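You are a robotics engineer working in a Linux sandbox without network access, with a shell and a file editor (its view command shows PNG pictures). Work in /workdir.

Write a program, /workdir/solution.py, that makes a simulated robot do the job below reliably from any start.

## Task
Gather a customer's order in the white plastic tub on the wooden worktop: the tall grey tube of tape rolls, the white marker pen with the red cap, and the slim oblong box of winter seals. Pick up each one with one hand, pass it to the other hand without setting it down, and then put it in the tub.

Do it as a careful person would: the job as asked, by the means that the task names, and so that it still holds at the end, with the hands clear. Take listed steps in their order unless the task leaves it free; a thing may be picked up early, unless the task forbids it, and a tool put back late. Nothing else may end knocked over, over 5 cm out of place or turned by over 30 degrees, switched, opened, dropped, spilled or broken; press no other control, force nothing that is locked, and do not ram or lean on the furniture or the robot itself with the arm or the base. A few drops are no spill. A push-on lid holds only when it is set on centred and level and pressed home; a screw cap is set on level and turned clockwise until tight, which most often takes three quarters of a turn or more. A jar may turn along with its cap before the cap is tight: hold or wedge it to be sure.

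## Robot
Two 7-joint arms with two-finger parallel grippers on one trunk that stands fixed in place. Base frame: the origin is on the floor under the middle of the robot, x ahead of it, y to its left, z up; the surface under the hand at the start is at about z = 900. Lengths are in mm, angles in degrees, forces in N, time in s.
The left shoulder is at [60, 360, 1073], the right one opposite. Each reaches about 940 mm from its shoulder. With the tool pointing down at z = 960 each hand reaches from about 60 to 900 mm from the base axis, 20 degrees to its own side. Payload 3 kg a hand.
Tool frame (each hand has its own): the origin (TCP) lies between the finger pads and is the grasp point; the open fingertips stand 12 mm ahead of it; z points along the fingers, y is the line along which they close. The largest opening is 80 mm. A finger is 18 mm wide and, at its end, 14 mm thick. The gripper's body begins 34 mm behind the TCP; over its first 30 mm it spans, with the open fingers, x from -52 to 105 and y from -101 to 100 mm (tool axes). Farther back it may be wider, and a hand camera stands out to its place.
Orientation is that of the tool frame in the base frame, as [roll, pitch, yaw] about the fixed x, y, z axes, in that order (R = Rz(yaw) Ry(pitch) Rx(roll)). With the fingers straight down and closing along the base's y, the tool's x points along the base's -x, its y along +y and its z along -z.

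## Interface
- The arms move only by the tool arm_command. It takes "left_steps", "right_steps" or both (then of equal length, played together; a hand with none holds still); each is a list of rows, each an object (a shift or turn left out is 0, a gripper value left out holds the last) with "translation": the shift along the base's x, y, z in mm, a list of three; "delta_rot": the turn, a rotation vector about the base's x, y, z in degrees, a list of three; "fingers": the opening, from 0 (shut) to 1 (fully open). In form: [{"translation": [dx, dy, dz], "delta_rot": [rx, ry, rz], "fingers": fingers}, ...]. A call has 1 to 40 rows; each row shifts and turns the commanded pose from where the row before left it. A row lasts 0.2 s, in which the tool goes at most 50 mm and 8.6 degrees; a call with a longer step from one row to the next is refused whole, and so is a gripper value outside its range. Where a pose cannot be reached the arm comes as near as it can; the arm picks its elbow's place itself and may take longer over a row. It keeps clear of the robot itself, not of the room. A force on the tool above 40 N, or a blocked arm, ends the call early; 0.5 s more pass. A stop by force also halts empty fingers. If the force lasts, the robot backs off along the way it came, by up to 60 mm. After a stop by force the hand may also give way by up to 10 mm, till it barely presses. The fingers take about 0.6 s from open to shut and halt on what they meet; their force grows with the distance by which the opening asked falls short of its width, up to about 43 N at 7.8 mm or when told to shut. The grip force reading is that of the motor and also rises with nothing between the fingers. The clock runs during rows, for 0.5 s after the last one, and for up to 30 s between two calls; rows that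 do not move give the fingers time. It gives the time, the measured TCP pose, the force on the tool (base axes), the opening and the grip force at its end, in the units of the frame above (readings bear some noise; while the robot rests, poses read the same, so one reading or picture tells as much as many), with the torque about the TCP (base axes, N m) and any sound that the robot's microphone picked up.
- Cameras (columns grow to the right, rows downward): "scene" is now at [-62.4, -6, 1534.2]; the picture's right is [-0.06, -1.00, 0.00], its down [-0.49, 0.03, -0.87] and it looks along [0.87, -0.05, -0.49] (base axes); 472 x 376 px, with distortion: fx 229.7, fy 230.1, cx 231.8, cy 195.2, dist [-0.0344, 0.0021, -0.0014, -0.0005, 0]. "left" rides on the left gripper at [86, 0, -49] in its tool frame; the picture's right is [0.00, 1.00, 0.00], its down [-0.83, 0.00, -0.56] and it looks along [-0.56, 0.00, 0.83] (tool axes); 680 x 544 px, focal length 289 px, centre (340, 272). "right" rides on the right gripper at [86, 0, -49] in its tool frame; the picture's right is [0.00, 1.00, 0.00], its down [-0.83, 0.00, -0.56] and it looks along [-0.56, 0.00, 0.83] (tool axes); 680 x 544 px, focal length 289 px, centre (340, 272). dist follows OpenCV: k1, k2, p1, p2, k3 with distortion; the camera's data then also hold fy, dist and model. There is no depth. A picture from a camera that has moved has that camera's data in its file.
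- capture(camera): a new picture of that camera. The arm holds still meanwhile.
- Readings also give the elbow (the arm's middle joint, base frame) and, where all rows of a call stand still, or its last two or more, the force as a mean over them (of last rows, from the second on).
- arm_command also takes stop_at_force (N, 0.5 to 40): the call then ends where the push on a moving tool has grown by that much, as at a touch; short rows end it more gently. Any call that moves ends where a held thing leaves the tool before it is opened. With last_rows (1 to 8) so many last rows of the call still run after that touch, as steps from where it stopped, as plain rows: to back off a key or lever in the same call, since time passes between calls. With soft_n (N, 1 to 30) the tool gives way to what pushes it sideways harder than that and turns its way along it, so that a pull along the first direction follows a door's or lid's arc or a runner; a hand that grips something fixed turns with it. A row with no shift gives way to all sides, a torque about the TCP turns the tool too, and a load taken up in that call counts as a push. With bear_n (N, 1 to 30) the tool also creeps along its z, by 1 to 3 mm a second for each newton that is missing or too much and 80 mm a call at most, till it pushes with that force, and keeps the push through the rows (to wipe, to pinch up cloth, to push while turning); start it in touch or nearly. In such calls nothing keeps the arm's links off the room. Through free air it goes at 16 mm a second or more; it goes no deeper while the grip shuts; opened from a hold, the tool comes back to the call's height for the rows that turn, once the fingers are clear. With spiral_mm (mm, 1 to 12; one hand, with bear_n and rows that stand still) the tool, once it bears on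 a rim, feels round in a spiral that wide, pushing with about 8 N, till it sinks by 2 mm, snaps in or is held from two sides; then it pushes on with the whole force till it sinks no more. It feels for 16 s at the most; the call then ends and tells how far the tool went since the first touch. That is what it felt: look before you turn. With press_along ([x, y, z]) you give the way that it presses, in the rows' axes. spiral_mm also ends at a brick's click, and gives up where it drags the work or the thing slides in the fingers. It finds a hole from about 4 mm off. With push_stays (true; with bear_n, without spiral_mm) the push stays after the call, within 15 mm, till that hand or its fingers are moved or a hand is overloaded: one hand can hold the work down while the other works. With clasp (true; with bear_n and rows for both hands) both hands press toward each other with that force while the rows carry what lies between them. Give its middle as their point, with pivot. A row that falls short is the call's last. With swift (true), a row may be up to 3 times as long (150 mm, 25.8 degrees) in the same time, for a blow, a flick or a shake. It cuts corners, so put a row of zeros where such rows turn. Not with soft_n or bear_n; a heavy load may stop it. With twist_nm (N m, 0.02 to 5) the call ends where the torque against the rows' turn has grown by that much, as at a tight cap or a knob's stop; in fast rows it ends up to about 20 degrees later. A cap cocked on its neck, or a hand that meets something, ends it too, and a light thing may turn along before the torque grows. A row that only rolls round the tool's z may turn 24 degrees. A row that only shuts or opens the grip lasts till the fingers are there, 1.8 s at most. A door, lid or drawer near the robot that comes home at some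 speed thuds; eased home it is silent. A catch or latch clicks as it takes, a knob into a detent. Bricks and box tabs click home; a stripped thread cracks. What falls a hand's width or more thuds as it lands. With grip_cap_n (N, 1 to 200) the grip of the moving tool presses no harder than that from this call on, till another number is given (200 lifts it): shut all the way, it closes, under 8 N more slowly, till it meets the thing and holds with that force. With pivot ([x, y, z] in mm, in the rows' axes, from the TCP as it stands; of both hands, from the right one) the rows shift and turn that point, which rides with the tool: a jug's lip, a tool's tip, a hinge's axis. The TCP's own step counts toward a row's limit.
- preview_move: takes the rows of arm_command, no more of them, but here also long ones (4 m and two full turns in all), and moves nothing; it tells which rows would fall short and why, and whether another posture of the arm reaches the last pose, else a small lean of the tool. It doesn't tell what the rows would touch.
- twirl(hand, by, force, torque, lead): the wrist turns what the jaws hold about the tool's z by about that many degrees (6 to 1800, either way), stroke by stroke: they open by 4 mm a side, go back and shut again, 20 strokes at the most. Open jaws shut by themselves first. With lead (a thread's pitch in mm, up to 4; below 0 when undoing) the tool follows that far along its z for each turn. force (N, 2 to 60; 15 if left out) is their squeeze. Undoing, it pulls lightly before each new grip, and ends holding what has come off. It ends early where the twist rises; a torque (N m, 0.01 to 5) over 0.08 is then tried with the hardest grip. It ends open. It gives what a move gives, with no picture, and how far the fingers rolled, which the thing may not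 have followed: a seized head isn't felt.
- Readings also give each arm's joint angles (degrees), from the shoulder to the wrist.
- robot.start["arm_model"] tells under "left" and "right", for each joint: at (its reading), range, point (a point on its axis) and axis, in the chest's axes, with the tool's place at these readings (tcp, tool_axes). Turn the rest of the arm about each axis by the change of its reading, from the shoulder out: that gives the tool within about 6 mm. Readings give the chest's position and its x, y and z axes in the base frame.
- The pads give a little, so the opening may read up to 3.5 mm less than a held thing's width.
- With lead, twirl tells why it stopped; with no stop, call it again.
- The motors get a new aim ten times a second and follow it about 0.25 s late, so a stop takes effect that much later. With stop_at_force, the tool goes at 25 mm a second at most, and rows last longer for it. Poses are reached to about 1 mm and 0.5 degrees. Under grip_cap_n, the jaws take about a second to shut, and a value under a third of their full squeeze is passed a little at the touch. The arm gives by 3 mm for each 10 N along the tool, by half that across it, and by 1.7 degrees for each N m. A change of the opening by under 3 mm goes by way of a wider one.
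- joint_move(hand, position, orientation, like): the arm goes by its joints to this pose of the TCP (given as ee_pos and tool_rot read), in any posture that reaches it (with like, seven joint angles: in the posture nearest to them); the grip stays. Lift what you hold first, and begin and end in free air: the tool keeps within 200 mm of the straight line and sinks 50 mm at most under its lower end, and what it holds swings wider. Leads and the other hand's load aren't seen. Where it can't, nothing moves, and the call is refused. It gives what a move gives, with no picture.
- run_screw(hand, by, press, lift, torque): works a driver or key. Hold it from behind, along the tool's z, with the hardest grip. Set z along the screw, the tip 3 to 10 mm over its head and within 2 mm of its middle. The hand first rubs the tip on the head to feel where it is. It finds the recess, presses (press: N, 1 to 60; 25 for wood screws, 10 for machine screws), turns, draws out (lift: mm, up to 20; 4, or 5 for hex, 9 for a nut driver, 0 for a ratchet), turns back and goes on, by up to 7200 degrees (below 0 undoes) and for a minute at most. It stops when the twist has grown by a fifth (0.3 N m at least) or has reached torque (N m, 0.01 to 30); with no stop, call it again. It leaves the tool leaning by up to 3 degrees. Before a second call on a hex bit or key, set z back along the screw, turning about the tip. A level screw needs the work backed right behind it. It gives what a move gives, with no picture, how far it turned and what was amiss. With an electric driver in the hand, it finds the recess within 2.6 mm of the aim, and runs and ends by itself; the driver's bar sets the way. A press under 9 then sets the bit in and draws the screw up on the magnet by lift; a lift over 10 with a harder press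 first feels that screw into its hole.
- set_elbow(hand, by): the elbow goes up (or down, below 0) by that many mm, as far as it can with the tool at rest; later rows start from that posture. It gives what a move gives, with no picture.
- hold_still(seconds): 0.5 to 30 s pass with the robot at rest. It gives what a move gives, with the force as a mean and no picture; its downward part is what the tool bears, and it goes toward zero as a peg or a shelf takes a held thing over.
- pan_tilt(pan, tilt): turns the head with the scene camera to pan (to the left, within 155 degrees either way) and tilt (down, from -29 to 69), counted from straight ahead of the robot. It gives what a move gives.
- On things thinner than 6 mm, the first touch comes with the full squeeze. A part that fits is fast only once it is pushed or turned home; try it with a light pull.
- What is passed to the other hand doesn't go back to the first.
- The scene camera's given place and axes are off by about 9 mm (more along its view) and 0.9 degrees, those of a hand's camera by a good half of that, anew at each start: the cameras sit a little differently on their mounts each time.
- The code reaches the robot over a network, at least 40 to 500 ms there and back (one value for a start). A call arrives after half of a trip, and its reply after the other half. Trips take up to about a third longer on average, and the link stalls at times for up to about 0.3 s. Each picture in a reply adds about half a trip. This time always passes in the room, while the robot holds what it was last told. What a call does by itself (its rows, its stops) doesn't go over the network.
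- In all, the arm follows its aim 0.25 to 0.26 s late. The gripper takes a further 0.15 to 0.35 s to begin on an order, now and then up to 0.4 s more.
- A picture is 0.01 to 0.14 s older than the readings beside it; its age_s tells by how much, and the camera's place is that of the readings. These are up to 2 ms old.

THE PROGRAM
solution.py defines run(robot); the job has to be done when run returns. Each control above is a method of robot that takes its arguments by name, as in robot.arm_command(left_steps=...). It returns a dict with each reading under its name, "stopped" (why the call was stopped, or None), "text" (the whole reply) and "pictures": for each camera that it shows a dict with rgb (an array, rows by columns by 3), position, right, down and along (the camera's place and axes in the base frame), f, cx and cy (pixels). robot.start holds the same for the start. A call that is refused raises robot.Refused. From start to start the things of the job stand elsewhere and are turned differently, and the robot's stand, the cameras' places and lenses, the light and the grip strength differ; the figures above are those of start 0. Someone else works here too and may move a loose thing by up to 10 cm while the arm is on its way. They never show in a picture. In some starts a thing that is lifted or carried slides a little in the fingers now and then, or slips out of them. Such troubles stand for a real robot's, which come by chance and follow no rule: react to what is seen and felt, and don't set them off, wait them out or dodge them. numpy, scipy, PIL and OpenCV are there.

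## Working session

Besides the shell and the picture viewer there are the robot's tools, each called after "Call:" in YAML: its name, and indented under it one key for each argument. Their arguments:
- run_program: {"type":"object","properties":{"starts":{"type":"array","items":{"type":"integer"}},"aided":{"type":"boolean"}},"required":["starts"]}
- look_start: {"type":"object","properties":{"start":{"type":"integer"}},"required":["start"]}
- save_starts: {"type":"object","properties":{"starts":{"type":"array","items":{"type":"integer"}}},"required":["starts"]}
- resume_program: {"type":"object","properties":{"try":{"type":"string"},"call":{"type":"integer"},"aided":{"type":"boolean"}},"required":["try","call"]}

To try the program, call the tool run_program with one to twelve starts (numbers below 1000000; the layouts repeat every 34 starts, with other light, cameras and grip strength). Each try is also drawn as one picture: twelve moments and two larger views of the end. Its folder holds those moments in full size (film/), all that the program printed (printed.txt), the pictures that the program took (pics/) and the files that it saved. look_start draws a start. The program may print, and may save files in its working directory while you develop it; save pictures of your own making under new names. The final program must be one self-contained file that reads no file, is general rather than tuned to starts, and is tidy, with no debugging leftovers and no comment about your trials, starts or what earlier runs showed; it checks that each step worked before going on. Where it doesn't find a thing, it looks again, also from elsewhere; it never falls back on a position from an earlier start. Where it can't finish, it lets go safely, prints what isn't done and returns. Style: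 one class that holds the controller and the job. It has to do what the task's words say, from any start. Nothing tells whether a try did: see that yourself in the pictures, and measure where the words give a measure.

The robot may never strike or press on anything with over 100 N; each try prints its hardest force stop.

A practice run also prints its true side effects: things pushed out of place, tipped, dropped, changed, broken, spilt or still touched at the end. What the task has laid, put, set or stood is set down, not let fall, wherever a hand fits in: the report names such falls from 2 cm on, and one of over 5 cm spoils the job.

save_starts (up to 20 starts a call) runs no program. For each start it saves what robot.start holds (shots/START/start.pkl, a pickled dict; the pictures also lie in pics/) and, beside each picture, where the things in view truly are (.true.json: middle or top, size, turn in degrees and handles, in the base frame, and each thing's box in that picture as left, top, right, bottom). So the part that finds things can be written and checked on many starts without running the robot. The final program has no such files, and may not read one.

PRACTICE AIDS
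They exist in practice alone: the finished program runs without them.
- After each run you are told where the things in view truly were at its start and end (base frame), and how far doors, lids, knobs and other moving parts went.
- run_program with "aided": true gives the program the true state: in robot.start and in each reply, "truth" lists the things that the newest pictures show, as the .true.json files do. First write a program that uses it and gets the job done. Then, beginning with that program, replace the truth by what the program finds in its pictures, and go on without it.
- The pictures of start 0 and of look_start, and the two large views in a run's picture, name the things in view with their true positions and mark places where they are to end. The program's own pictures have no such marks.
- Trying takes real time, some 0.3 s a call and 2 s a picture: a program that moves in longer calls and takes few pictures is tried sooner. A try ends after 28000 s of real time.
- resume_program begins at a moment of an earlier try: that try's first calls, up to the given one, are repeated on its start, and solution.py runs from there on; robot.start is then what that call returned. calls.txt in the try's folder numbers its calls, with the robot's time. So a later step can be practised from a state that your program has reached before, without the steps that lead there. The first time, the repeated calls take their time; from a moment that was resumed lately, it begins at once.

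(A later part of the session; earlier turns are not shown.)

View /workdir/runs/013_start28/film.png

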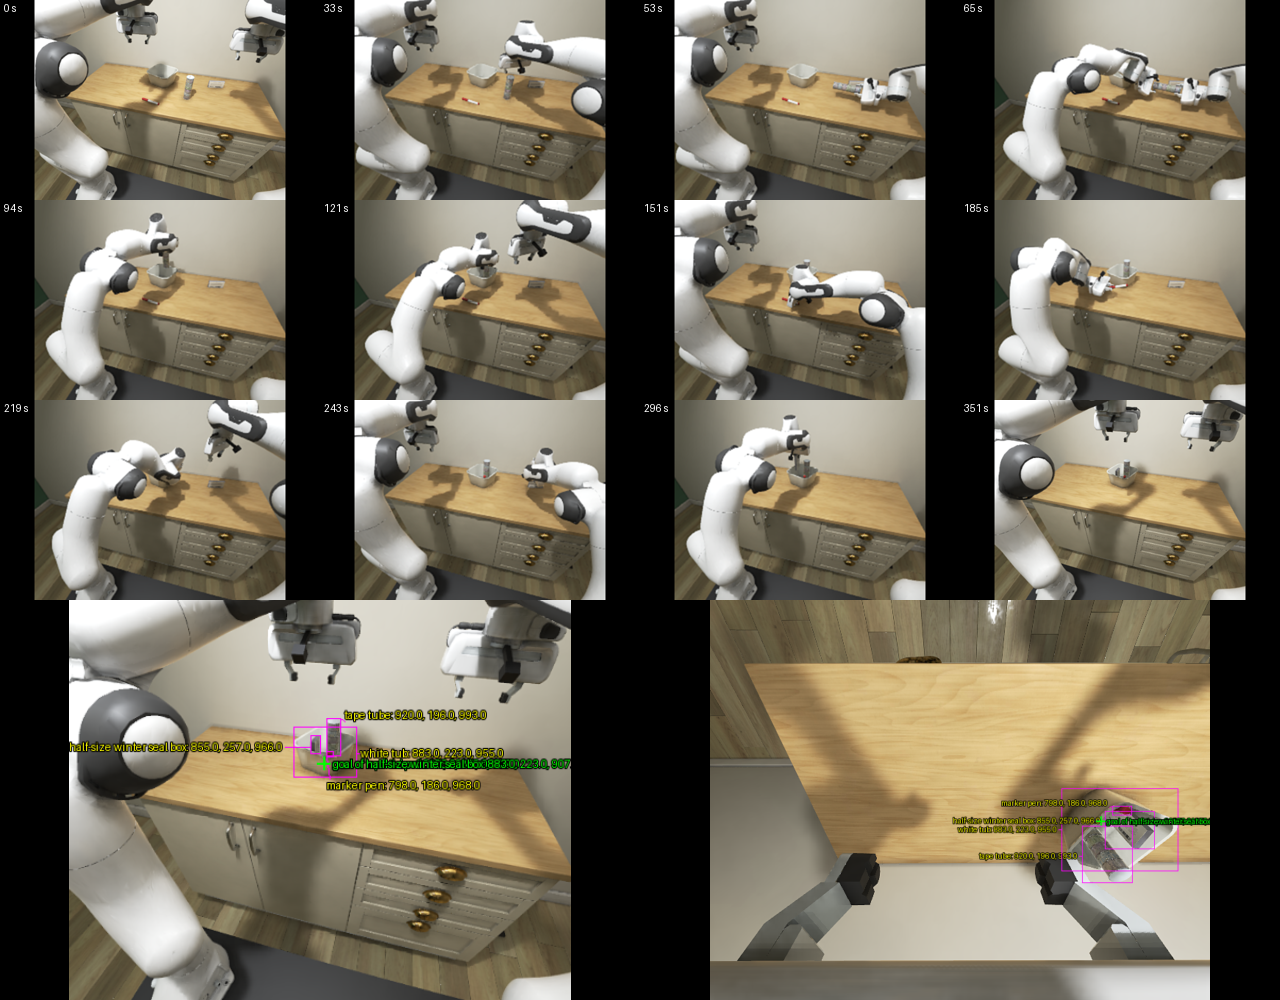

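```bash
cd /workdir && grep -v "try \|  near\|   fit tub " runs/013_start28/log.txt | cut -c1-170
```

```text
   0.0 c0   == survey ('tub', 'tube', 'pen', 'box')
   4.9 c6   search tub [2, 3] q0.75 s0.78 [ 880.7  222.  1008. ] err [-2.3 -1.   0. ] -0
   4.9 c6   search tube [2, 3] q0.67 s0.95 [715.6  -5.3 989. ] err [-1.4 -0.3  0. ] 0
   4.9 c6   search pen [2, 3] q0.97 s1.00 [596.  241.2 908.6] err [-3.  -0.8 -0.4] -1
   4.9 c6   search box [2, 3] q0.85 s1.00 [ 917.7 -225.4  930. ] err [-3.3 -0.4  0. ] -0
   4.9 c6   == pick tube
   4.9 c6   packing tube right 0.1 2.5 [ 32.4 -24.6  -2.3   0.9  -5.4  30.3  14.5   8.6]
  33.0 c11    fit tube [4] q0.64 s1.00 err [-1.1 -0.4  0. ] 0
  33.0 c11    fit pen [4] q0.88 s1.00 err [-2.  -0.6 -0.4] 0
  33.0 c11    fit box [4] q0.82 s0.79 err [-1.7 -1.1  0. ] -0
  41.6 c14  gap right 0 -> 51.9 F [-0.2, 0.1, 0.7] at [ 715.4   -5.4 1056.7]
  43.0 c16    fit tube [5] q0.71 s0.70 err [ 2.   0.8 -3.7] 2
  43.0 c16    fit tube [5] q0.57 s0.80 err [  4.8   2.1 -21.4] 1 BIG
  43.0 c16  hold True change [-5.5  0.   3.9] [0.3 1.7 0. ]
  43.0 c16  == hand_over
  43.0 c16  plan_pass 2.1 [ 708.2 -190.2 1014.5] [ 19.3  96.8 -16.3] [ 730.2  -46.7 1009.5] [ 12.5 -88.7 -44.5]
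  58.2 c22    fit tube [6, 7] q0.76 s0.85 err [ 1.7 -0.1 -2.2] 2
  58.2 c22    fit tube [6, 7] q0.72 s0.85 err [ 2.  -0.6 -4.1] 0
  58.2 c22  hold True change [-0.9  0.7 -3.4] [-0.1 -0.3 -0. ]
  65.1 c26    fit tube [8, 9] q0.73 s0.81 err [ 3.2  3.1 -4. ] 1
  65.1 c26    fit tube [8, 9] q0.74 s0.80 err [ 3.2  2.8 -4.3] 1
  65.1 c26  hold True change [-0.5  0.1  3.8] [-0.3 -0.7  0.1]
  69.0 c29    fit tube [10, 11] q0.75 s0.81 err [ 3.2  1.9 -5.1] 2
  69.0 c29    fit tube [10, 11] q0.76 s0.79 err [ 2.7  1.9 -3.3] 0
  69.0 c29  hold True change [-2.2 -0.1 -0.8] [0.  0.8 0.2]
  73.6 c30  gap left 0 -> 52.1 F [0.1, 0.2, 0.0] at [ 732.9  -48.  1006.6]
  75.0 c31  gap right 76 -> 75.8 F [0.2, 0.6, 0.2] at [ 709.1 -191.4 1014.8]
  76.7 c32  == put
  83.2 c34  plan_put tube left 1.8 [  37.   -20.3   -2.4    0.9 -133.5   -7.7    8.4    9.6]
  97.9 c40    fit tube [12, 13] q0.33 s0.61 err [3.4 0.3 3. ] -1
  97.9 c40    fit tube [12, 13] q0.33 s0.60 err [3.3 0.3 2.9] -1
  97.9 c40  hold True change [-1.2  0.4  0.8] [-0.   2.5 -0.1]
  97.9 c40    fit pen [12, 13] q0.95 s0.50 err [-2.6 -1.9 -0.4] 0
  97.9 c40    fit box [12, 13] q0.80 s0.50 err [-2.  -2.4  0. ] 1
  97.9 c40  plan_put tube left 1.7 [  39.4  -22.7   -2.     0.3 -134.9   -7.6    8.1    9.2]
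 115.6 c44  STOP stopped in row 7 (left hand): the force on the tool changed by as much as was asked; the commanded pose now li [[-0.9, 0.4, 1.6]]
 121.0 c47  gap left 76 -> 76.2 F [0.7, -0.8, 0.4] at [ 915.1  198.4 1072.1]
 124.2 c51  in tub tube [14, 15] q0.25 s0.76 [923.4 196.5 993.5] err [3.4 0.5 0.5] 1 180 [904.0, 1082.0]
 124.2 c51  == pick pen
 124.2 c51  packing pen right 0.0 1.7 [-58.1 -31.5 -10.3  -5.1  42.9  25.5  14.1   3.2]
 142.1 c56    fit pen [16] q1.03 s1.00 err [-1.9  0.  -0.4] -0
 150.7 c60  gap right 0 -> 15.9 F [-0.5, -0.6, 0.4] at [589.8 202.7 915.2]
 152.2 c62    fit pen [17] q1.11 s0.53 err [-2.6  1.5 -0.6] 1
 152.2 c62    fit pen [17] q1.12 s0.51 err [-1.8  3.8 -1.6] 1
 152.2 c62  hold True change [-0.7  1.   0.5] [-0.  -0.8 -0.1]
 152.2 c62  == hand_over
 152.2 c62  plan_pass 2.3 [ 638.9  162.2 1035.9] [ 50.2 -16.  -85. ] [640.7 248.8 997.9] [  1.1 -99.5 -10. ]
 164.4 c68    fit pen [18, 19] q0.83 s0.73 err [-1.4 -1.  -0.5] -1
 164.4 c68    fit pen [18, 19] q0.82 s0.73 err [-1.3  0.3  0.1] 0
 164.4 c68  hold True change [ 0.9 -0.2 -0.5] [0.2 0.4 0.9]
 170.8 c72    fit pen [20, 21] q0.88 s0.75 err [-1.  -0.5 -0.7] -1
 170.8 c72    fit pen [20, 21] q0.84 s0.74 err [-1.7 -0.2 -0.5] -0
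 170.8 c72  hold True change [-0.6 -0.3  0. ] [0.  0.3 0.1]
 174.7 c73  gap left 0 -> 17.8 F [0.5, 0.3, 0.2] at [642.4 247.2 998.6]
 176.2 c74  gap right 40 -> 40.0 F [0.8, -0.5, 0.0] at [ 639.2  160.6 1035.2]
 177.8 c75  == put
 184.4 c77  plan_put pen left 2.5 [-56.4 -31.2  -8.9  -6.6  30.2  25.4  13.6   2.8]
 200.8 c87    fit pen [22, 23] q0.59 s0.70 err [ 0.4  1.5 -1.7] 5
 200.8 c87    fit pen [22, 23] q0.62 s0.70 err [-1.4 -0.5 -0.6] 6
 200.8 c87  hold True change [2.8 0.7 1.4] [-0.4 -1.2  0.1]
 200.8 c87    fit box [22, 23] q0.82 s0.50 err [-1.8 -1.6  0. ] -0
 200.8 c87  plan_put pen left 1.5 [-58.5 -32.4 -10.1  -6.7  20.3  25.4  13.6   2.6]
 217.3 c91  STOP stopped in row 9 (left hand): the force on the tool changed by as much as was asked; the commanded pose now li [[-0.3, 0.7, 0.0]]
 220.3 c93  gap left 42 -> 41.7 F [0.0, 0.4, -0.1] at [ 801.4  178.1 1022.4]
 223.7 c97  in tub pen [24, 25] none 115 [902.0, 1033.0]
 223.7 c97  == pick box
 223.7 c97  packing box right 2.3 0.2 [-29.9  22.7  -3.9   0.4   3.7  13.5  17.    5.5]
 242.8 c104   fit box [26] q0.88 s1.00 err [ 0.  -0.6  0. ] -0
 250.2 c107 gap right 0 -> 17.5 F [0.5, 0.1, 0.5] at [ 913.8 -191.2  941.9]
 251.7 c109   fit box [27] q0.90 s0.55 err [ 0.3 -1.2 -1. ] -0
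 251.7 c109   fit box [27] q0.83 s0.71 err [ 4.1 -0.7 -9. ] 5 BIG
 251.7 c109 hold True change [-1.3  0.2  1.6] [0.2 0.6 0.1]
 251.7 c109 == hand_over
 251.7 c109 plan_pass 4.0 [ 644.1 -149.8 1039.4] [ 14.8  10.5 -98.3] [ 652.5  -69.4 1015.2] [ -4.1 -99.  -13.5]
 267.2 c115   fit box [28, 29] q0.83 s0.73 err [-0.4  0.8  0.5] -1
 267.2 c115   fit box [28, 29] q0.82 s0.73 err [-0.5  0.8  1.6] -1
 267.2 c115 hold True change [ 0.7  0.3 -0.8] [-0.  -0.9  0.2]
 273.4 c119   fit box [30, 31] q0.84 s0.73 err [-0.3  0.5 -0.9] 0
 273.4 c119   fit box [30, 31] q0.83 s0.74 err [-0.4  0.6 -0.8] 0
 273.4 c119 hold True change [0.2 0.  0.7] [-0.1  1.3  0. ]
 277.5 c120 gap left 0 -> 16.5 F [0.4, 0.0, -0.5] at [ 653.9  -71.4 1016.4]
 279.1 c121 gap right 41 -> 40.6 F [0.3, 0.2, -0.3] at [ 645.9 -150.3 1039.6]
 280.7 c122 == put
 284.9 c124 plan_put box left 0.1 [ -30.1   34.7   -1.5    0.3 -177.4    7.6    8.9    6.2]
 300.2 c130   fit box [32, 33] q0.33 s0.71 err [ 0.8 -0.2 -0.2] 2
 300.2 c130   fit box [32, 33] q0.34 s0.71 err [ 1.1 -0.2 -0.1] 1
 300.2 c130 hold True change [-0.5 -0.3  0.8] [-0.1  1.   0.1]
 300.2 c130 plan_put box left 0.1 [ -28.2   35.2   -1.4    0.1 -177.9    7.2    9.4    6.7]
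 313.2 c132 STOP stopped in row 7 (left hand): the force on the tool changed by as much as was asked; the commanded pose now li [[1.2, -1.0, 0.6]]
 318.0 c135 gap left 41 -> 40.9 F [-0.6, -0.1, -0.2] at [ 853.6  257.5 1011.9]
 321.2 c139 in tub box [34, 35] q0.22 s0.71 [855.4 256.7 966.5] err [ 0.4 -0.3  0.5] -62 90 [904.0, 1029.0]
 321.2 c139 == check_result
 321.2 c139 == look_into_tub
 341.1 c147 in tub pen [36, 37] q0.44 s1.00 [797.4 188.9 968.2] err [-0.6  2.9  0.2] 0 115 [902.0, 1033.0]
 341.1 c147 == survey
 349.6 c153 search tube [38, 39] none
 349.6 c153 search pen [38, 39] none
 349.6 c153 search box [38, 39] none
```

Call:
run_program:
  starts: [35,36,37,38,40,42,44,45,46,47,48,49]
  aided: true

```text
start 35: the program ran to its end; ended at 333 s after 147 calls; force stops 0; side effects: none; picture: runs/014_start35/film.png
truly, at the start (base frame, mm): tape tube middle [633.0, -265.0, 989.0], turned -105.0 degrees; white tub middle [812.0, 179.0, 955.0], turned 82.0 degrees; marker pen middle [667.0, -61.0, 909.0], turned 20.0 degrees; half-size winter seal box middle [848.0, -225.0, 930.0], turned 21.0 degrees
truly, at the end (base frame, mm): tape tube middle [849.0, 133.0, 993.0], turned 82.0 degrees; white tub middle [812.0, 179.0, 955.0], turned 82.0 degrees; marker pen middle [738.0, 124.0, 969.0], turned -146.0 degrees; half-size winter seal box middle [802.0, 218.0, 966.0], turned -65.0 degrees
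truly, parts that move: top drawer slides from 0 (shut) to 475 (open) mm: 0 at the start, 0 to 0 on the way, 0 at the end; second drawer slides from 0 (shut) to 475 (open) mm: 0 at the start, 0 to 0 on the way, 0 at the end
All three things were passed and are in the tub.
time 331.2 pics 36 calls 147 cpu 90

start 36: the program ran to its end; ended at 346 s after 168 calls; force stops 0; side effects: none; picture: runs/014_start36/film.png
truly, at the start (base frame, mm): tape tube middle [620.0, -217.0, 989.0], turned 9.0 degrees; white tub middle [773.0, 175.0, 955.0], turned 83.0 degrees; marker pen middle [608.0, -82.0, 909.0], turned 42.0 degrees; half-size winter seal box middle [910.0, -239.0, 930.0], turned 99.0 degrees
truly, at the end (base frame, mm): tape tube middle [811.0, 130.0, 993.0], turned -19.0 degrees; white tub middle [773.0, 175.0, 955.0], turned 83.0 degrees; marker pen middle [696.0, 126.0, 969.0], turned 29.0 degrees; half-size winter seal box middle [749.0, 213.0, 966.0], turned -102.0 degrees
truly, parts that move: top drawer slides from 0 (shut) to 475 (open) mm: 0 at the start, 0 to 0 on the way, 0 at the end; second drawer slides from 0 (shut) to 475 (open) mm: 0 at the start, 0 to 0 on the way, 0 at the end
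Setback with the pen: the way to the pen is not free.
All three things were passed and are in the tub.
time 345.2 pics 39 calls 168 cpu 113

start 37: the program ran to its end; ended at 322 s after 158 calls; force stops 0; side effects: none; picture: runs/014_start37/film.png
truly, at the start (base frame, mm): tape tube middle [723.0, -86.0, 989.0], turned -39.0 degrees; white tub middle [787.0, 317.0, 955.0], turned 38.0 degrees; marker pen middle [536.0, -32.0, 909.0], turned 70.0 degrees; half-size winter seal box middle [885.0, -193.0, 930.0], turned 150.0 degrees
truly, at the end (base frame, mm): tape tube middle [852.0, 307.0, 993.0], turned 46.0 degrees; white tub middle [787.0, 317.0, 955.0], turned 38.0 degrees; marker pen middle [696.0, 326.0, 969.0], turned -9.0 degrees; half-size winter seal box middle [782.0, 364.0, 966.0], turned -141.0 degrees
truly, parts that move: top drawer slides from 0 (shut) to 475 (open) mm: 0 at the start, 0 to 0 on the way, 0 at the end; second drawer slides from 0 (shut) to 475 (open) mm: 0 at the start, 0 to 0 on the way, 0 at the end; right stock cupboard door turns from 0 (shut) to 108 (open) degrees: 0 at the start, 0 to 0 on the way, 0 at the end
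All three things were passed and are in the tub.
time 321.4 pics 36 calls 158 cpu 96

start 38: the program ran to its end; ended at 281 s after 151 calls; force stops 0; side effects: none; picture: runs/014_start38/film.png
truly, at the start (base frame, mm): tape tube middle [605.0, -163.0, 989.0], turned 143.0 degrees; white tub middle [797.0, 258.0, 955.0], turned 70.0 degrees; marker pen middle [599.0, 97.0, 909.0], turned -73.0 degrees; half-size winter seal box middle [887.0, -31.0, 930.0], turned -171.0 degrees
truly, at the end (base frame, mm): tape tube middle [853.0, 283.0, 993.0], turned -131.0 degrees; white tub middle [797.0, 258.0, 955.0], turned 70.0 degrees; marker pen middle [716.0, 216.0, 968.0], turned 27.0 degrees; half-size winter seal box middle [766.0, 290.0, 966.0], turned -107.0 degrees
truly, parts that move: top drawer slides from 0 (shut) to 475 (open) mm: 0 at the start, 0 to 0 on the way, 0 at the end; second drawer slides from 0 (shut) to 475 (open) mm: 0 at the start, 0 to 0 on the way, 0 at the end; right stock cupboard door turns from 0 (shut) to 108 (open) degrees: 0 at the start, 0 to 0 on the way, 0 at the end
All three things were passed and are in the tub.
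time 280.7 pics 34 calls 151 cpu 96

start 40: the program ran to its end; ended at 445 s after 232 calls; force stops 0; side effects: none; picture: runs/014_start40/film.png
truly, at the start (base frame, mm): tape tube middle [902.0, -109.0, 989.0], turned -125.0 degrees; white tub middle [899.0, 215.0, 955.0], turned 13.0 degrees; marker pen middle [603.0, -33.0, 909.0], turned 166.0 degrees; half-size winter seal box middle [866.0, -223.0, 930.0], turned 121.0 degrees
truly, at the end (base frame, mm): tape tube middle [914.0, 199.0, 993.0], turned 96.0 degrees; white tub middle [899.0, 215.0, 955.0], turned 13.0 degrees; marker pen middle [818.0, 264.0, 970.0], turned 141.0 degrees; half-size winter seal box middle [859.0, 228.0, 966.0], turned 9.0 degrees
truly, parts that move: top drawer slides from 0 (shut) to 475 (open) mm: 0 at the start, 0 to 0 on the way, 0 at the end; second drawer slides from 0 (shut) to 475 (open) mm: 0 at the start, 0 to 0 on the way, 0 at the end
Setback with the tube: the tube slipped out.
Setback with the box: the box slipped out.
All three things were passed and are in the tub.
time 444.4 pics 54 calls 232 cpu 157

start 42: the program ran to its end; ended at 316 s after 158 calls; force stops 0; side effects: none; picture: runs/014_start42/film.png
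truly, at the start (base frame, mm): tape tube middle [685.0, -364.0, 989.0], turned 148.0 degrees; white tub middle [888.0, 131.0, 955.0], turned -122.0 degrees; marker pen middle [667.0, 40.0, 909.0], turned 72.0 degrees; half-size winter seal box middle [702.0, -106.0, 930.0], turned 54.0 degrees
truly, at the end (base frame, mm): tape tube middle [914.0, 127.0, 993.0], turned -167.0 degrees; white tub middle [888.0, 131.0, 955.0], turned -122.0 degrees; marker pen middle [792.0, 109.0, 970.0], turned 11.0 degrees; half-size winter seal box middle [843.0, 131.0, 966.0], turned -38.0 degrees
truly, parts that move: top drawer slides from 0 (shut) to 475 (open) mm: 0 at the start, 0 to 0 on the way, 0 at the end; second drawer slides from 0 (shut) to 475 (open) mm: 0 at the start, 0 to 0 on the way, 0 at the end; right stock cupboard door turns from 0 (shut) to 108 (open) degrees: 0 at the start, 0 to 0 on the way, 0 at the end
All three things were passed and are in the tub.
time 315.1 pics 36 calls 158 cpu 94

start 44: the program ran to its end; ended at 341 s after 151 calls; force stops 0; side effects: none; picture: runs/014_start44/film.png
truly, at the start (base frame, mm): tape tube middle [532.0, -288.0, 989.0], turned 56.0 degrees; white tub middle [721.0, 180.0, 955.0], turned 102.0 degrees; marker pen middle [549.0, -90.0, 909.0], turned 112.0 degrees; half-size winter seal box middle [736.0, -383.0, 930.0], turned -150.0 degrees
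truly, at the end (base frame, mm): tape tube middle [774.0, 148.0, 993.0], turned -86.0 degrees; white tub middle [721.0, 180.0, 955.0], turned 102.0 degrees; marker pen middle [638.0, 222.0, 969.0], turned -29.0 degrees; half-size winter seal box middle [708.0, 220.0, 966.0], turned 144.0 degrees
truly, parts that move: top drawer slides from 0 (shut) to 475 (open) mm: 0 at the start, 0 to 0 on the way, 0 at the end; second drawer slides from 0 (shut) to 475 (open) mm: 0 at the start, 0 to 0 on the way, 0 at the end; third drawer slides from 0 (shut) to 475 (open) mm: 0 at the start, 0 to 0 on the way, 0 at the end
All three things were passed and are in the tub.
time 340.0 pics 38 calls 151 cpu 94

start 45: the program ran to its end; ended at 338 s after 162 calls; force stops 0; side effects: none; picture: runs/014_start45/film.png
truly, at the start (base frame, mm): tape tube middle [798.0, -70.0, 989.0], turned -20.0 degrees; white tub middle [837.0, 302.0, 955.0], turned -40.0 degrees; marker pen middle [568.0, -231.0, 909.0], turned 179.0 degrees; half-size winter seal box middle [909.0, -315.0, 930.0], turned -80.0 degrees
truly, at the end (base frame, mm): tape tube middle [896.0, 311.0, 993.0], turned 63.0 degrees; white tub middle [837.0, 302.0, 955.0], turned -40.0 degrees; marker pen middle [744.0, 302.0, 969.0], turned 168.0 degrees; half-size winter seal box middle [810.0, 266.0, 966.0], turned 6.0 degrees
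truly, parts that move: top drawer slides from 0 (shut) to 475 (open) mm: 0 at the start, 0 to 0 on the way, 0 at the end; second drawer slides from 0 (shut) to 475 (open) mm: 0 at the start, 0 to 0 on the way, 0 at the end
All three things were passed and are in the tub.
time 337.5 pics 36 calls 162 cpu 94

start 46: the program ran to its end; ended at 908 s after 390 calls; force stops 0; side effects: marker went back to the first hand; picture: runs/014_start46/film.png
truly, at the start (base frame, mm): tape tube middle [633.0, -239.0, 989.0], turned -21.0 degrees; white tub middle [832.0, 128.0, 955.0], turned 154.0 degrees; marker pen middle [580.0, 47.0, 909.0], turned -32.0 degrees; half-size winter seal box middle [769.0, -205.0, 930.0], turned 48.0 degrees
truly, at the end (base frame, mm): tape tube middle [915.0, 120.0, 993.0], turned 38.0 degrees; white tub middle [892.0, 160.0, 955.0], turned 155.0 degrees; marker pen middle [884.0, 153.0, 912.0], turned -165.0 degrees; half-size winter seal box middle [870.0, 195.0, 966.0], turned -63.0 degrees
truly, parts that move: top drawer slides from 0 (shut) to 475 (open) mm: 0 at the start, 0 to 0 on the way, 0 at the end; second drawer slides from 0 (shut) to 475 (open) mm: 0 at the start, 0 to 0 on the way, 0 at the end; right stock cupboard door turns from 0 (shut) to 108 (open) degrees: 0 at the start, 0 to 0 on the way, 0 at the end
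Setback with the tube: something has been moved.
Setback with the tube: something has been moved.
Setback with the tube: the tube is not in the jaws.
Setback with the tube: the tube is not in the jaws.
Setback with the tube: the tube is not in the jaws.
Setback with the tube: the tube is not in the jaws.
Setback with the tube: the tube is not in the jaws.
Setback with the tube: the tube is not in the jaws.
Setback with the pen: the pen slipped out.
Setback with the box: something has been moved.
Setback with the box: the box does not stay where it is.
Setback with the box: something has been moved.
All three things were passed and are in the tub.
time 907.3 pics 91 calls 390 cpu 365

start 47: the program ran to its end; ended at 341 s after 154 calls; force stops 0; side effects: none; picture: runs/014_start47/film.png
truly, at the start (base frame, mm): tape tube middle [834.0, -21.0, 989.0], turned 61.0 degrees; white tub middle [639.0, 176.0, 955.0], turned 11.0 degrees; marker pen middle [585.0, -136.0, 909.0], turned 57.0 degrees; half-size winter seal box middle [900.0, -210.0, 930.0], turned -63.0 degrees
truly, at the end (base frame, mm): tape tube middle [693.0, 140.0, 993.0], turned 139.0 degrees; white tub middle [639.0, 176.0, 955.0], turned 11.0 degrees; marker pen middle [563.0, 233.0, 970.0], turned -35.0 degrees; half-size winter seal box middle [603.0, 130.0, 966.0], turned 39.0 degrees
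truly, parts that move: top drawer slides from 0 (shut) to 475 (open) mm: 0 at the start, 0 to 0 on the way, 0 at the end; second drawer slides from 0 (shut) to 475 (open) mm: 0 at the start, 0 to 0 on the way, 0 at the end
All three things were passed and are in the tub.
time 340.7 pics 34 calls 154 cpu 91

start 48: the program ran to its end; ended at 373 s after 151 calls; force stops 0; side effects: none; picture: runs/014_start48/film.png
truly, at the start (base frame, mm): tape tube middle [889.0, -200.0, 989.0], turned -46.0 degrees; white tub middle [752.0, 98.0, 955.0], turned -160.0 degrees; marker pen middle [625.0, -62.0, 909.0], turned 180.0 degrees; half-size winter seal box middle [821.0, -370.0, 930.0], turned 45.0 degrees
truly, at the end (base frame, mm): tape tube middle [809.0, 67.0, 993.0], turned 34.0 degrees; white tub middle [754.0, 97.0, 955.0], turned -159.0 degrees; marker pen middle [716.0, 9.0, 970.0], turned 64.0 degrees; half-size winter seal box middle [713.0, 110.0, 966.0], turned -56.0 degrees
truly, parts that move: top drawer slides from 0 (shut) to 475 (open) mm: 0 at the start, 0 to 0 on the way, 0 at the end; second drawer slides from 0 (shut) to 475 (open) mm: 0 at the start, 0 to 0 on the way, 0 at the end
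All three things were passed and are in the tub.
time 371.2 pics 36 calls 151 cpu 95

start 49: the program ran to its end; ended at 291 s after 147 calls; force stops 0; side effects: none; picture: runs/014_start49/film.png
truly, at the start (base frame, mm): tape tube middle [669.0, -267.0, 989.0], turned 5.0 degrees; white tub middle [818.0, 48.0, 955.0], turned 18.0 degrees; marker pen middle [602.0, -67.0, 909.0], turned -92.0 degrees; half-size winter seal box middle [899.0, -392.0, 930.0], turned 3.0 degrees
truly, at the end (base frame, mm): tape tube middle [866.0, 26.0, 993.0], turned -30.0 degrees; white tub middle [818.0, 48.0, 955.0], turned 18.0 degrees; marker pen middle [736.0, 97.0, 971.0], turned -31.0 degrees; half-size winter seal box middle [780.0, 47.0, 966.0], turned -69.0 degrees
truly, parts that move: top drawer slides from 0 (shut) to 475 (open) mm: 0 at the start, 0 to 0 on the way, 0 at the end; second drawer slides from 0 (shut) to 475 (open) mm: 0 at the start, 0 to 0 on the way, 0 at the end
All three things were passed and are in the tub.
time 290.8 pics 36 calls 147 cpu 91
```

```bash
cd /workdir && grep -v "try " runs/014_start46/log.txt | cut -c1-170 | head -150
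```

```text
   0.0 c0   == survey ('tub', 'tube', 'pen', 'box')
   4.9 c6   search tub [2, 3] q0.81 s0.90 [ 830.6  128.  1008. ] err [-1.4  0.   0. ] -0
   4.9 c6   search tube [2, 3] q0.42 s1.00 [ 755.3 -225.4  926. ] err [122.3  13.6 -63. ] 90 BIG
   4.9 c6   search pen [2, 3] q0.81 s1.00 [579.5  48.3 908.6] err [-0.5  1.3 -0.4] -0
   4.9 c6   search box [2, 3] q0.36 s0.87 [ 630.3 -244.   962.5] err [-138.7  -39.    32.5] -48 BIG
   4.9 c6   == pick tube
   4.9 c6   packing tube right 0.1 1.6 [ 41.3 -20.8  -1.9   1.2  -0.5  28.7  14.8   7. ]
  35.6 c11    fit tube [4] q0.35 s0.92 err [138.9  15.6 -63. ] 90 BIG
  35.6 c11    near tube [4] q0.31 s0.83 [ 739.8 -215.8  926. ] err [106.8  23.2 -63. ] 90 BIG
  35.6 c11  plan_grasp tube right 0.0 [ 752.3 -245.2  932. ] z [ 10.9  11.5 -98.7]
  40.0 c14    fit tube [5] q0.27 s1.00 err [141.4  26.3 -63. ] 90 BIG
  40.0 c14    near tube [5] q0.30 s1.00 [ 792.4 -191.9  926. ] err [159.4  47.1 -63. ] 90 BIG
  40.0 c14    fit box [5] q0.45 s0.53 err [-130.2  -24.6   32.5] -48 BIG
  40.0 c14    near box [5] q0.62 s0.77 [ 746.  -227.8  962.5] err [-23.  -22.8  32.5] -48 BIG
  40.0 c14  !! pick RuntimeError('something has been moved')
  40.0 c14  == survey ('tub', 'tube', 'pen', 'box')
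  49.3 c20    fit tub [6, 7] q0.79 s0.91 err [-1.4  0.5  0. ] -0
  49.3 c20    near tub [6, 7] q0.79 s0.91 [ 830.6  128.4 1008. ] err [-1.4  0.4  0. ] -0
  49.3 c20    fit pen [6, 7] q0.79 s1.00 err [-0.6  1.6 -0.4] -0
  49.3 c20    near pen [6, 7] q0.79 s1.00 [579.5  48.6 908.6] err [-0.5  1.6 -0.4] -0
  49.3 c20    fit box [6, 7] q0.24 s1.00 err [-21.2 -17.5  32.5] -48 BIG
  49.3 c20    near box [6, 7] q0.35 s0.96 [ 644.6 -258.2  962.5] err [-124.4  -53.2   32.5] -48 BIG
  49.3 c20  search tube [6, 7] q0.46 s0.86 [ 754.8 -225.4  926. ] err [121.8  13.6 -63. ] 90 BIG
  49.3 c20  == pick tube
  49.3 c20  packing tube right 0.2 1.6 [ 45.  -13.6  -2.2   0.1   0.8  28.2  14.9   7.9]
  72.0 c25    fit tube [8] q0.36 s0.87 err [136.9  14.6 -63. ] 90 BIG
  72.0 c25    near tube [8] none
  72.0 c25  plan_grasp tube right 0.2 [ 750.8 -245.4  932.1] z [   0.8    1.7 -100. ]
  76.6 c28    fit box [9] q0.30 s0.52 err [-132.6  -46.6   32.5] -48 BIG
  76.6 c28    near box [9] q0.39 s0.59 [ 644.1 -232.5  962.5] err [-124.9  -27.5   32.5] -48 BIG
  76.6 c28    fit tube [9] q0.28 s1.00 err [143.   25.1 -63. ] 90 BIG
  76.6 c28    near tube [9] q0.34 s1.00 [ 794.6 -193.2  926. ] err [161.6  45.8 -63. ] 90 BIG
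  76.6 c28  !! pick RuntimeError('something has been moved')
  76.6 c28  == survey ('tub', 'tube', 'pen', 'box')
  86.7 c36    fit tub [10, 11] q0.78 s0.91 err [-1.5  0.3  0. ] -0
  86.7 c36    near tub [10, 11] q0.78 s0.91 [ 830.5  128.2 1008. ] err [-1.5  0.2  0. ] -0
  86.7 c36    fit pen [10, 11] q0.75 s1.00 err [-0.3  1.4 -0.4] 0
  86.7 c36    near pen [10, 11] q0.75 s1.00 [579.7  48.3 908.6] err [-0.3  1.3 -0.4] 0
  86.7 c36    fit box [10, 11] q0.34 s1.00 err [-124.1  -53.3   32.5] -48 BIG
  86.7 c36    near box [10, 11] q0.34 s1.00 [ 645.3 -259.   962.5] err [-123.7  -54.    32.5] -48 BIG
  86.7 c36  search tube [10, 11] q0.46 s0.85 [ 755.  -225.5  926. ] err [122.   13.5 -63. ] 90 BIG
  86.7 c36  == pick tube
  86.7 c36  packing tube right 0.2 1.6 [ 44.1 -16.5  -2.2   0.3  -4.7  28.1  15.2   8.1]
 109.0 c41    fit tube [12] q0.36 s0.87 err [135.7  12.9 -63. ] 90 BIG
 109.0 c41    near tube [12] q0.37 s1.00 [ 797.2 -195.1  926. ] err [164.2  43.9 -63. ] 90 BIG
 109.0 c41  plan_grasp tube right 0.2 [ 787.7 -205.   931.4] z [   0.5   -0.  -100. ]
 113.8 c44    fit tube [13] q0.39 s0.88 err [137.2  20.6 -63. ] 90 BIG
 113.8 c44    near tube [13] q0.40 s0.88 [ 745.6 -202.6  926. ] err [112.6  36.4 -63. ] 90 BIG
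 121.7 c48  gap right 0 -> 17.4 F [0.6, 0.9, 0.4] at [ 790.3 -197.3  931.7]
 123.5 c49  gap right 80 -> 79.7 F [0.1, -0.3, -0.3] at [ 790.3 -197.2  931.6]
 125.1 c50  !! pick RuntimeError('the tube is not in the jaws')
 125.1 c50  == survey ('tub', 'tube', 'pen', 'box')
 132.2 c56    fit tub [14, 15] q0.78 s0.91 err [-1.5  0.   0. ] -0
 132.2 c56    near tub [14, 15] q0.78 s0.91 [ 830.6  128.  1008. ] err [-1.4  0.   0. ] -0
 132.2 c56    fit pen [14, 15] q0.79 s1.00 err [-0.6  1.2 -0.4] -0
 132.2 c56    near pen [14, 15] q0.79 s1.00 [579.5  48.2 908.6] err [-0.5  1.2 -0.4] 0
 132.2 c56    fit box [14, 15] q0.33 s1.00 err [-131.6  -45.8   32.5] -48 BIG
 132.2 c56    near box [14, 15] q0.42 s0.84 [ 648.1 -265.8  962.5] err [-128.9  -52.8   32.5] -48 BIG
 132.2 c56    fit tube [14, 15] q0.40 s0.90 err [130.5   5.1 -63. ] 90 BIG
 132.2 c56    near tube [14, 15] q0.40 s0.90 [ 763.8 -233.3  926. ] err [130.8   5.7 -63. ] 90 BIG
 132.2 c56  == pick tube
 132.2 c56  packing tube right 0.2 1.6 [ 41.6 -20.7  -1.6   0.3   0.2  26.9  15.5  10. ]
 158.4 c61    fit tube [16] q0.37 s0.92 err [146.4   7.2 -63. ] 90 BIG
 158.4 c61    near tube [16] q0.36 s1.00 [ 804.9 -202.9  926. ] err [171.9  36.1 -63. ] 90 BIG
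 158.4 c61  plan_grasp tube right 0.1 [ 760.9 -253.1  932.2] z [  4.    5.9 -99.7]
 163.8 c64    fit box [17] q0.36 s0.45 err [-141.4  -43.6   32.5] -48 BIG
 163.8 c64    near box [17] q0.45 s0.54 [ 643.1 -227.2  962.5] err [-133.9  -14.2   32.5] -48 BIG
 163.8 c64    fit tube [17] q0.27 s1.00 err [149.   17.3 -63. ] 90 BIG
 163.8 c64    near tube [17] q0.34 s1.00 [ 801.3 -200.5  926. ] err [168.3  38.5 -63. ] 90 BIG
 163.8 c64  plan_grasp tube right 0.0 [ 782.6 -221.9  931.9] z [ 13.3  15.5 -97.9]
 170.1 c67    fit tube [18] q0.33 s1.00 err [168.7  39.1 -63. ] 90 BIG
 170.1 c67    near tube [18] q0.33 s1.00 [ 801.8 -199.8  926. ] err [168.8  39.2 -63. ] 90 BIG
 177.7 c71  gap right 0 -> 17.6 F [0.9, 0.4, 2.6] at [ 784.5 -220.8  935.6]
 179.5 c72  gap right 80 -> 80.0 F [0.4, 0.2, -0.4] at [ 784.  -221.   935.4]
 181.1 c73  !! pick RuntimeError('the tube is not in the jaws')
 181.1 c73  == survey ('tub', 'tube', 'pen', 'box')
 189.4 c79    fit tub [19, 20] q0.81 s0.91 err [-1.7  0.3  0. ] -0
 189.4 c79    near tub [19, 20] q0.81 s0.91 [ 830.3  128.3 1008. ] err [-1.7  0.3  0. ] -0
 189.4 c79    fit pen [19, 20] q0.80 s1.00 err [-0.6  1.7 -0.4] -0
 189.4 c79    near pen [19, 20] q0.80 s1.00 [579.5  48.7 908.6] err [-0.5  1.7 -0.4] 0
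 189.4 c79    fit box [19, 20] q0.38 s0.91 err [-138.2  -46.1   32.5] -49 BIG
 189.4 c79    near box [19, 20] q0.39 s0.92 [ 647.4 -266.3  962.5] err [-137.6  -46.3   32.5] -49 BIG
 189.4 c79    fit tube [19, 20] q0.30 s1.00 err [175.7  40.9 -63. ] 90 BIG
 189.4 c79    near tube [19, 20] q0.35 s0.94 [ 771.6 -241.   926. ] err [138.6  -3.  -63. ] 90 BIG
 189.4 c79  == pick tube
 189.4 c79  packing tube right 0.0 1.6 [ 36.6 -30.1  -1.8   0.7   2.2  27.2  15.4   8.5]
 215.3 c84    fit tube [21] q0.33 s1.00 err [178.7  28.4 -63. ] 90 BIG
 215.3 c84    near tube [21] q0.33 s1.00 [ 811.7 -209.6  926. ] err [178.7  28.4 -63. ] 90 BIG
 215.3 c84  plan_grasp tube right 0.0 [ 793.3 -231.1  931.8] z [ 12.9  14.8 -98.1]
 220.4 c87    fit tube [22] q0.33 s1.00 err [176.1  31.8 -63. ] 90 BIG
 220.4 c87    near tube [22] q0.33 s1.00 [ 809.2 -206.2  926. ] err [176.2  31.8 -63. ] 90 BIG
 228.1 c91  gap right 0 -> 17.3 F [-0.7, 1.2, 1.9] at [ 789.3 -227.3  932.2]
 230.0 c92  gap right 80 -> 80.1 F [0.2, -0.2, 0.8] at [ 790.6 -227.8  933. ]
 231.6 c93  !! pick RuntimeError('the tube is not in the jaws')
 231.6 c93  == survey ('tub', 'tube', 'pen', 'box')
 238.7 c99    fit tub [23, 24] q0.81 s0.90 err [-1.8 -0.   0. ] -0
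 238.7 c99    near tub [23, 24] q0.81 s0.90 [ 830.2  128.1 1008. ] err [-1.8  0.1  0. ] -0
 238.7 c99    fit pen [23, 24] q0.80 s1.00 err [-0.8  1.4 -0.4] -0
 238.7 c99    near pen [23, 24] q0.80 s1.00 [579.2  48.3 908.6] err [-0.8  1.3 -0.4] -0
 238.7 c99    fit box [23, 24] q0.37 s0.92 err [-147.4  -34.8   32.5] -49 BIG
 238.7 c99    near box [23, 24] q0.34 s0.93 [ 643.1 -258.3  962.5] err [-148.9  -32.3   32.5] -49 BIG
 238.7 c99    fit tube [23, 24] q0.32 s1.00 err [181.9  35.  -63. ] 90 BIG
 238.7 c99    near tube [23, 24] q0.35 s0.93 [ 776.5 -244.7  926. ] err [143.5  -6.7 -63. ] 90 BIG
 238.7 c99  == pick tube
 238.7 c99  packing tube right 0.0 1.5 [58.5 13.6 -1.9  0.1  0.4 28.9 15.   8.7]
 265.3 c104   fit tube [25] q0.35 s1.00 err [187.7  21.8 -63. ] 90 BIG
 265.3 c104   near tube [25] none
 265.3 c104 plan_grasp tube right 0.1 [ 802.  -238.2  933. ] z [ 13.2  13.8 -98.2]
 270.3 c107   fit tube [26] q0.32 s1.00 err [183.3  25.  -63. ] 90 BIG
 270.3 c107   near tube [26] q0.31 s1.00 [ 822.1 -165.1  926. ] err [189.1  72.9 -63. ] 90 BIG
 277.8 c111 gap right 0 -> 17.5 F [-0.2, -0.2, 0.7] at [ 797.3 -233.9  932.8]
 279.6 c112 gap right 80 -> 79.6 F [0.2, 0.5, 0.1] at [ 797.3 -233.9  932.8]
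 281.2 c113 !! pick RuntimeError('the tube is not in the jaws')
 281.2 c113 == survey ('tub', 'tube', 'pen', 'box')
 289.0 c119   fit tub [27, 28] q0.79 s0.91 err [-1.5  0.2  0. ] -0
 289.0 c119   near tub [27, 28] q0.79 s0.91 [ 830.5  128.2 1008. ] err [-1.5  0.2  0. ] -0
 289.0 c119   fit pen [27, 28] q0.78 s1.00 err [-0.3  1.5 -0.4] -0
 289.0 c119   near pen [27, 28] q0.78 s1.00 [579.7  48.4 908.6] err [-0.3  1.4 -0.4] -0
 289.0 c119   fit box [27, 28] q0.36 s0.94 err [-153.3  -29.3   32.5] -48 BIG
 289.0 c119   near box [27, 28] q0.34 s0.95 [ 644.2 -258.2  962.5] err [-154.8  -26.2   32.5] -48 BIG
 289.0 c119   fit tube [27, 28] q0.33 s1.00 err [188.3  28.7 -63. ] 90 BIG
 289.0 c119   near tube [27, 28] q0.37 s0.94 [ 783.4 -249.7  926. ] err [150.4 -11.7 -63. ] 90 BIG
 289.0 c119 == pick tube
 289.0 c119 packing tube right 0.0 1.7 [ 33.4 -36.3  -1.9   1.1   0.8  25.4  15.7  10. ]
 311.9 c124   fit tube [29] q0.35 s1.00 err [194.3  15.  -63. ] 90 BIG
 311.9 c124   near tube [29] q0.32 s1.00 [ 807.5 -205.1  926. ] err [174.5  32.9 -63. ] 90 BIG
 311.9 c124 plan_grasp tube right 0.0 [ 807.8 -244.7  931.4] z [ 12.2  13.7 -98.3]
 316.4 c127   fit tube [30] q0.33 s1.00 err [190.2  19.5 -63. ] 90 BIG
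 316.4 c127   near tube [30] q0.33 s1.00 [ 823.2 -218.5  926. ] err [190.2  19.5 -63. ] 90 BIG
 324.6 c131 gap right 0 -> 17.1 F [-0.3, -0.3, 0.1] at [ 803.2 -239.6  932. ]
 326.3 c132 gap right 80 -> 79.6 F [0.0, -0.1, -0.5] at [ 803.2 -239.7  932. ]
 327.9 c133 !! pick RuntimeError('the tube is not in the jaws')
 327.9 c133 == survey ('tub', 'tube', 'pen', 'box')
 335.8 c139   fit tub [31, 32] q0.79 s0.91 err [-1.6  0.4  0. ] -0
 335.8 c139   near tub [31, 32] q0.79 s0.91 [ 830.5  128.3 1008. ] err [-1.5  0.3  0. ] -0
 335.8 c139   fit pen [31, 32] q0.78 s1.00 err [-0.5  1.4 -0.4] -0
 335.8 c139   near pen [31, 32] q0.78 s1.00 [579.5  48.4 908.6] err [-0.5  1.4 -0.4] -0
 335.8 c139   fit box [31, 32] q0.37 s0.93 err [-160.1  -23.9   32.5] -47 BIG
 335.8 c139   near box [31, 32] q0.34 s0.94 [ 644.  -258.6  962.5] err [-161.   -20.6   32.5] -47 BIG
 335.8 c139   fit tube [31, 32] q0.33 s1.00 err [190.3  21.2 -63. ] 90 BIG
 335.8 c139   near tube [31, 32] q0.36 s0.96 [ 790.1 -258.1  926. ] err [157.1 -20.1 -63. ] 90 BIG
 335.8 c139 == pick tube
 335.8 c139 packing tube right 0.0 1.6 [49.9 -3.2 -2.1 -0.2  3.7 27.2 15.6  9.4]
 358.1 c144   fit tube [33] q0.34 s1.00 err [198.2  11.8 -63. ] 90 BIG
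 358.1 c144   near tube [33] q0.34 s1.00 [ 831.2 -226.3  926. ] err [198.2  11.7 -63. ] 90 BIG
 358.1 c144 plan_grasp tube right 0.0 [ 812.1 -247.   932. ] z [ 12.1  12.4 -98.5]
 362.7 c147   fit tube [34] q0.33 s1.00 err [196.2  13.1 -63. ] 90 BIG
 362.7 c147   near tube [34] q0.33 s1.00 [ 829.1 -225.1  926. ] err [196.1  12.9 -63. ] 90 BIG
 370.4 c151 gap right 0 -> 17.3 F [0.2, -0.2, 0.2] at [ 809.6 -246.   932.8]
 372.2 c152 gap right 80 -> 80.0 F [0.7, 0.0, 0.1] at [ 809.6 -246.   932.8]
```

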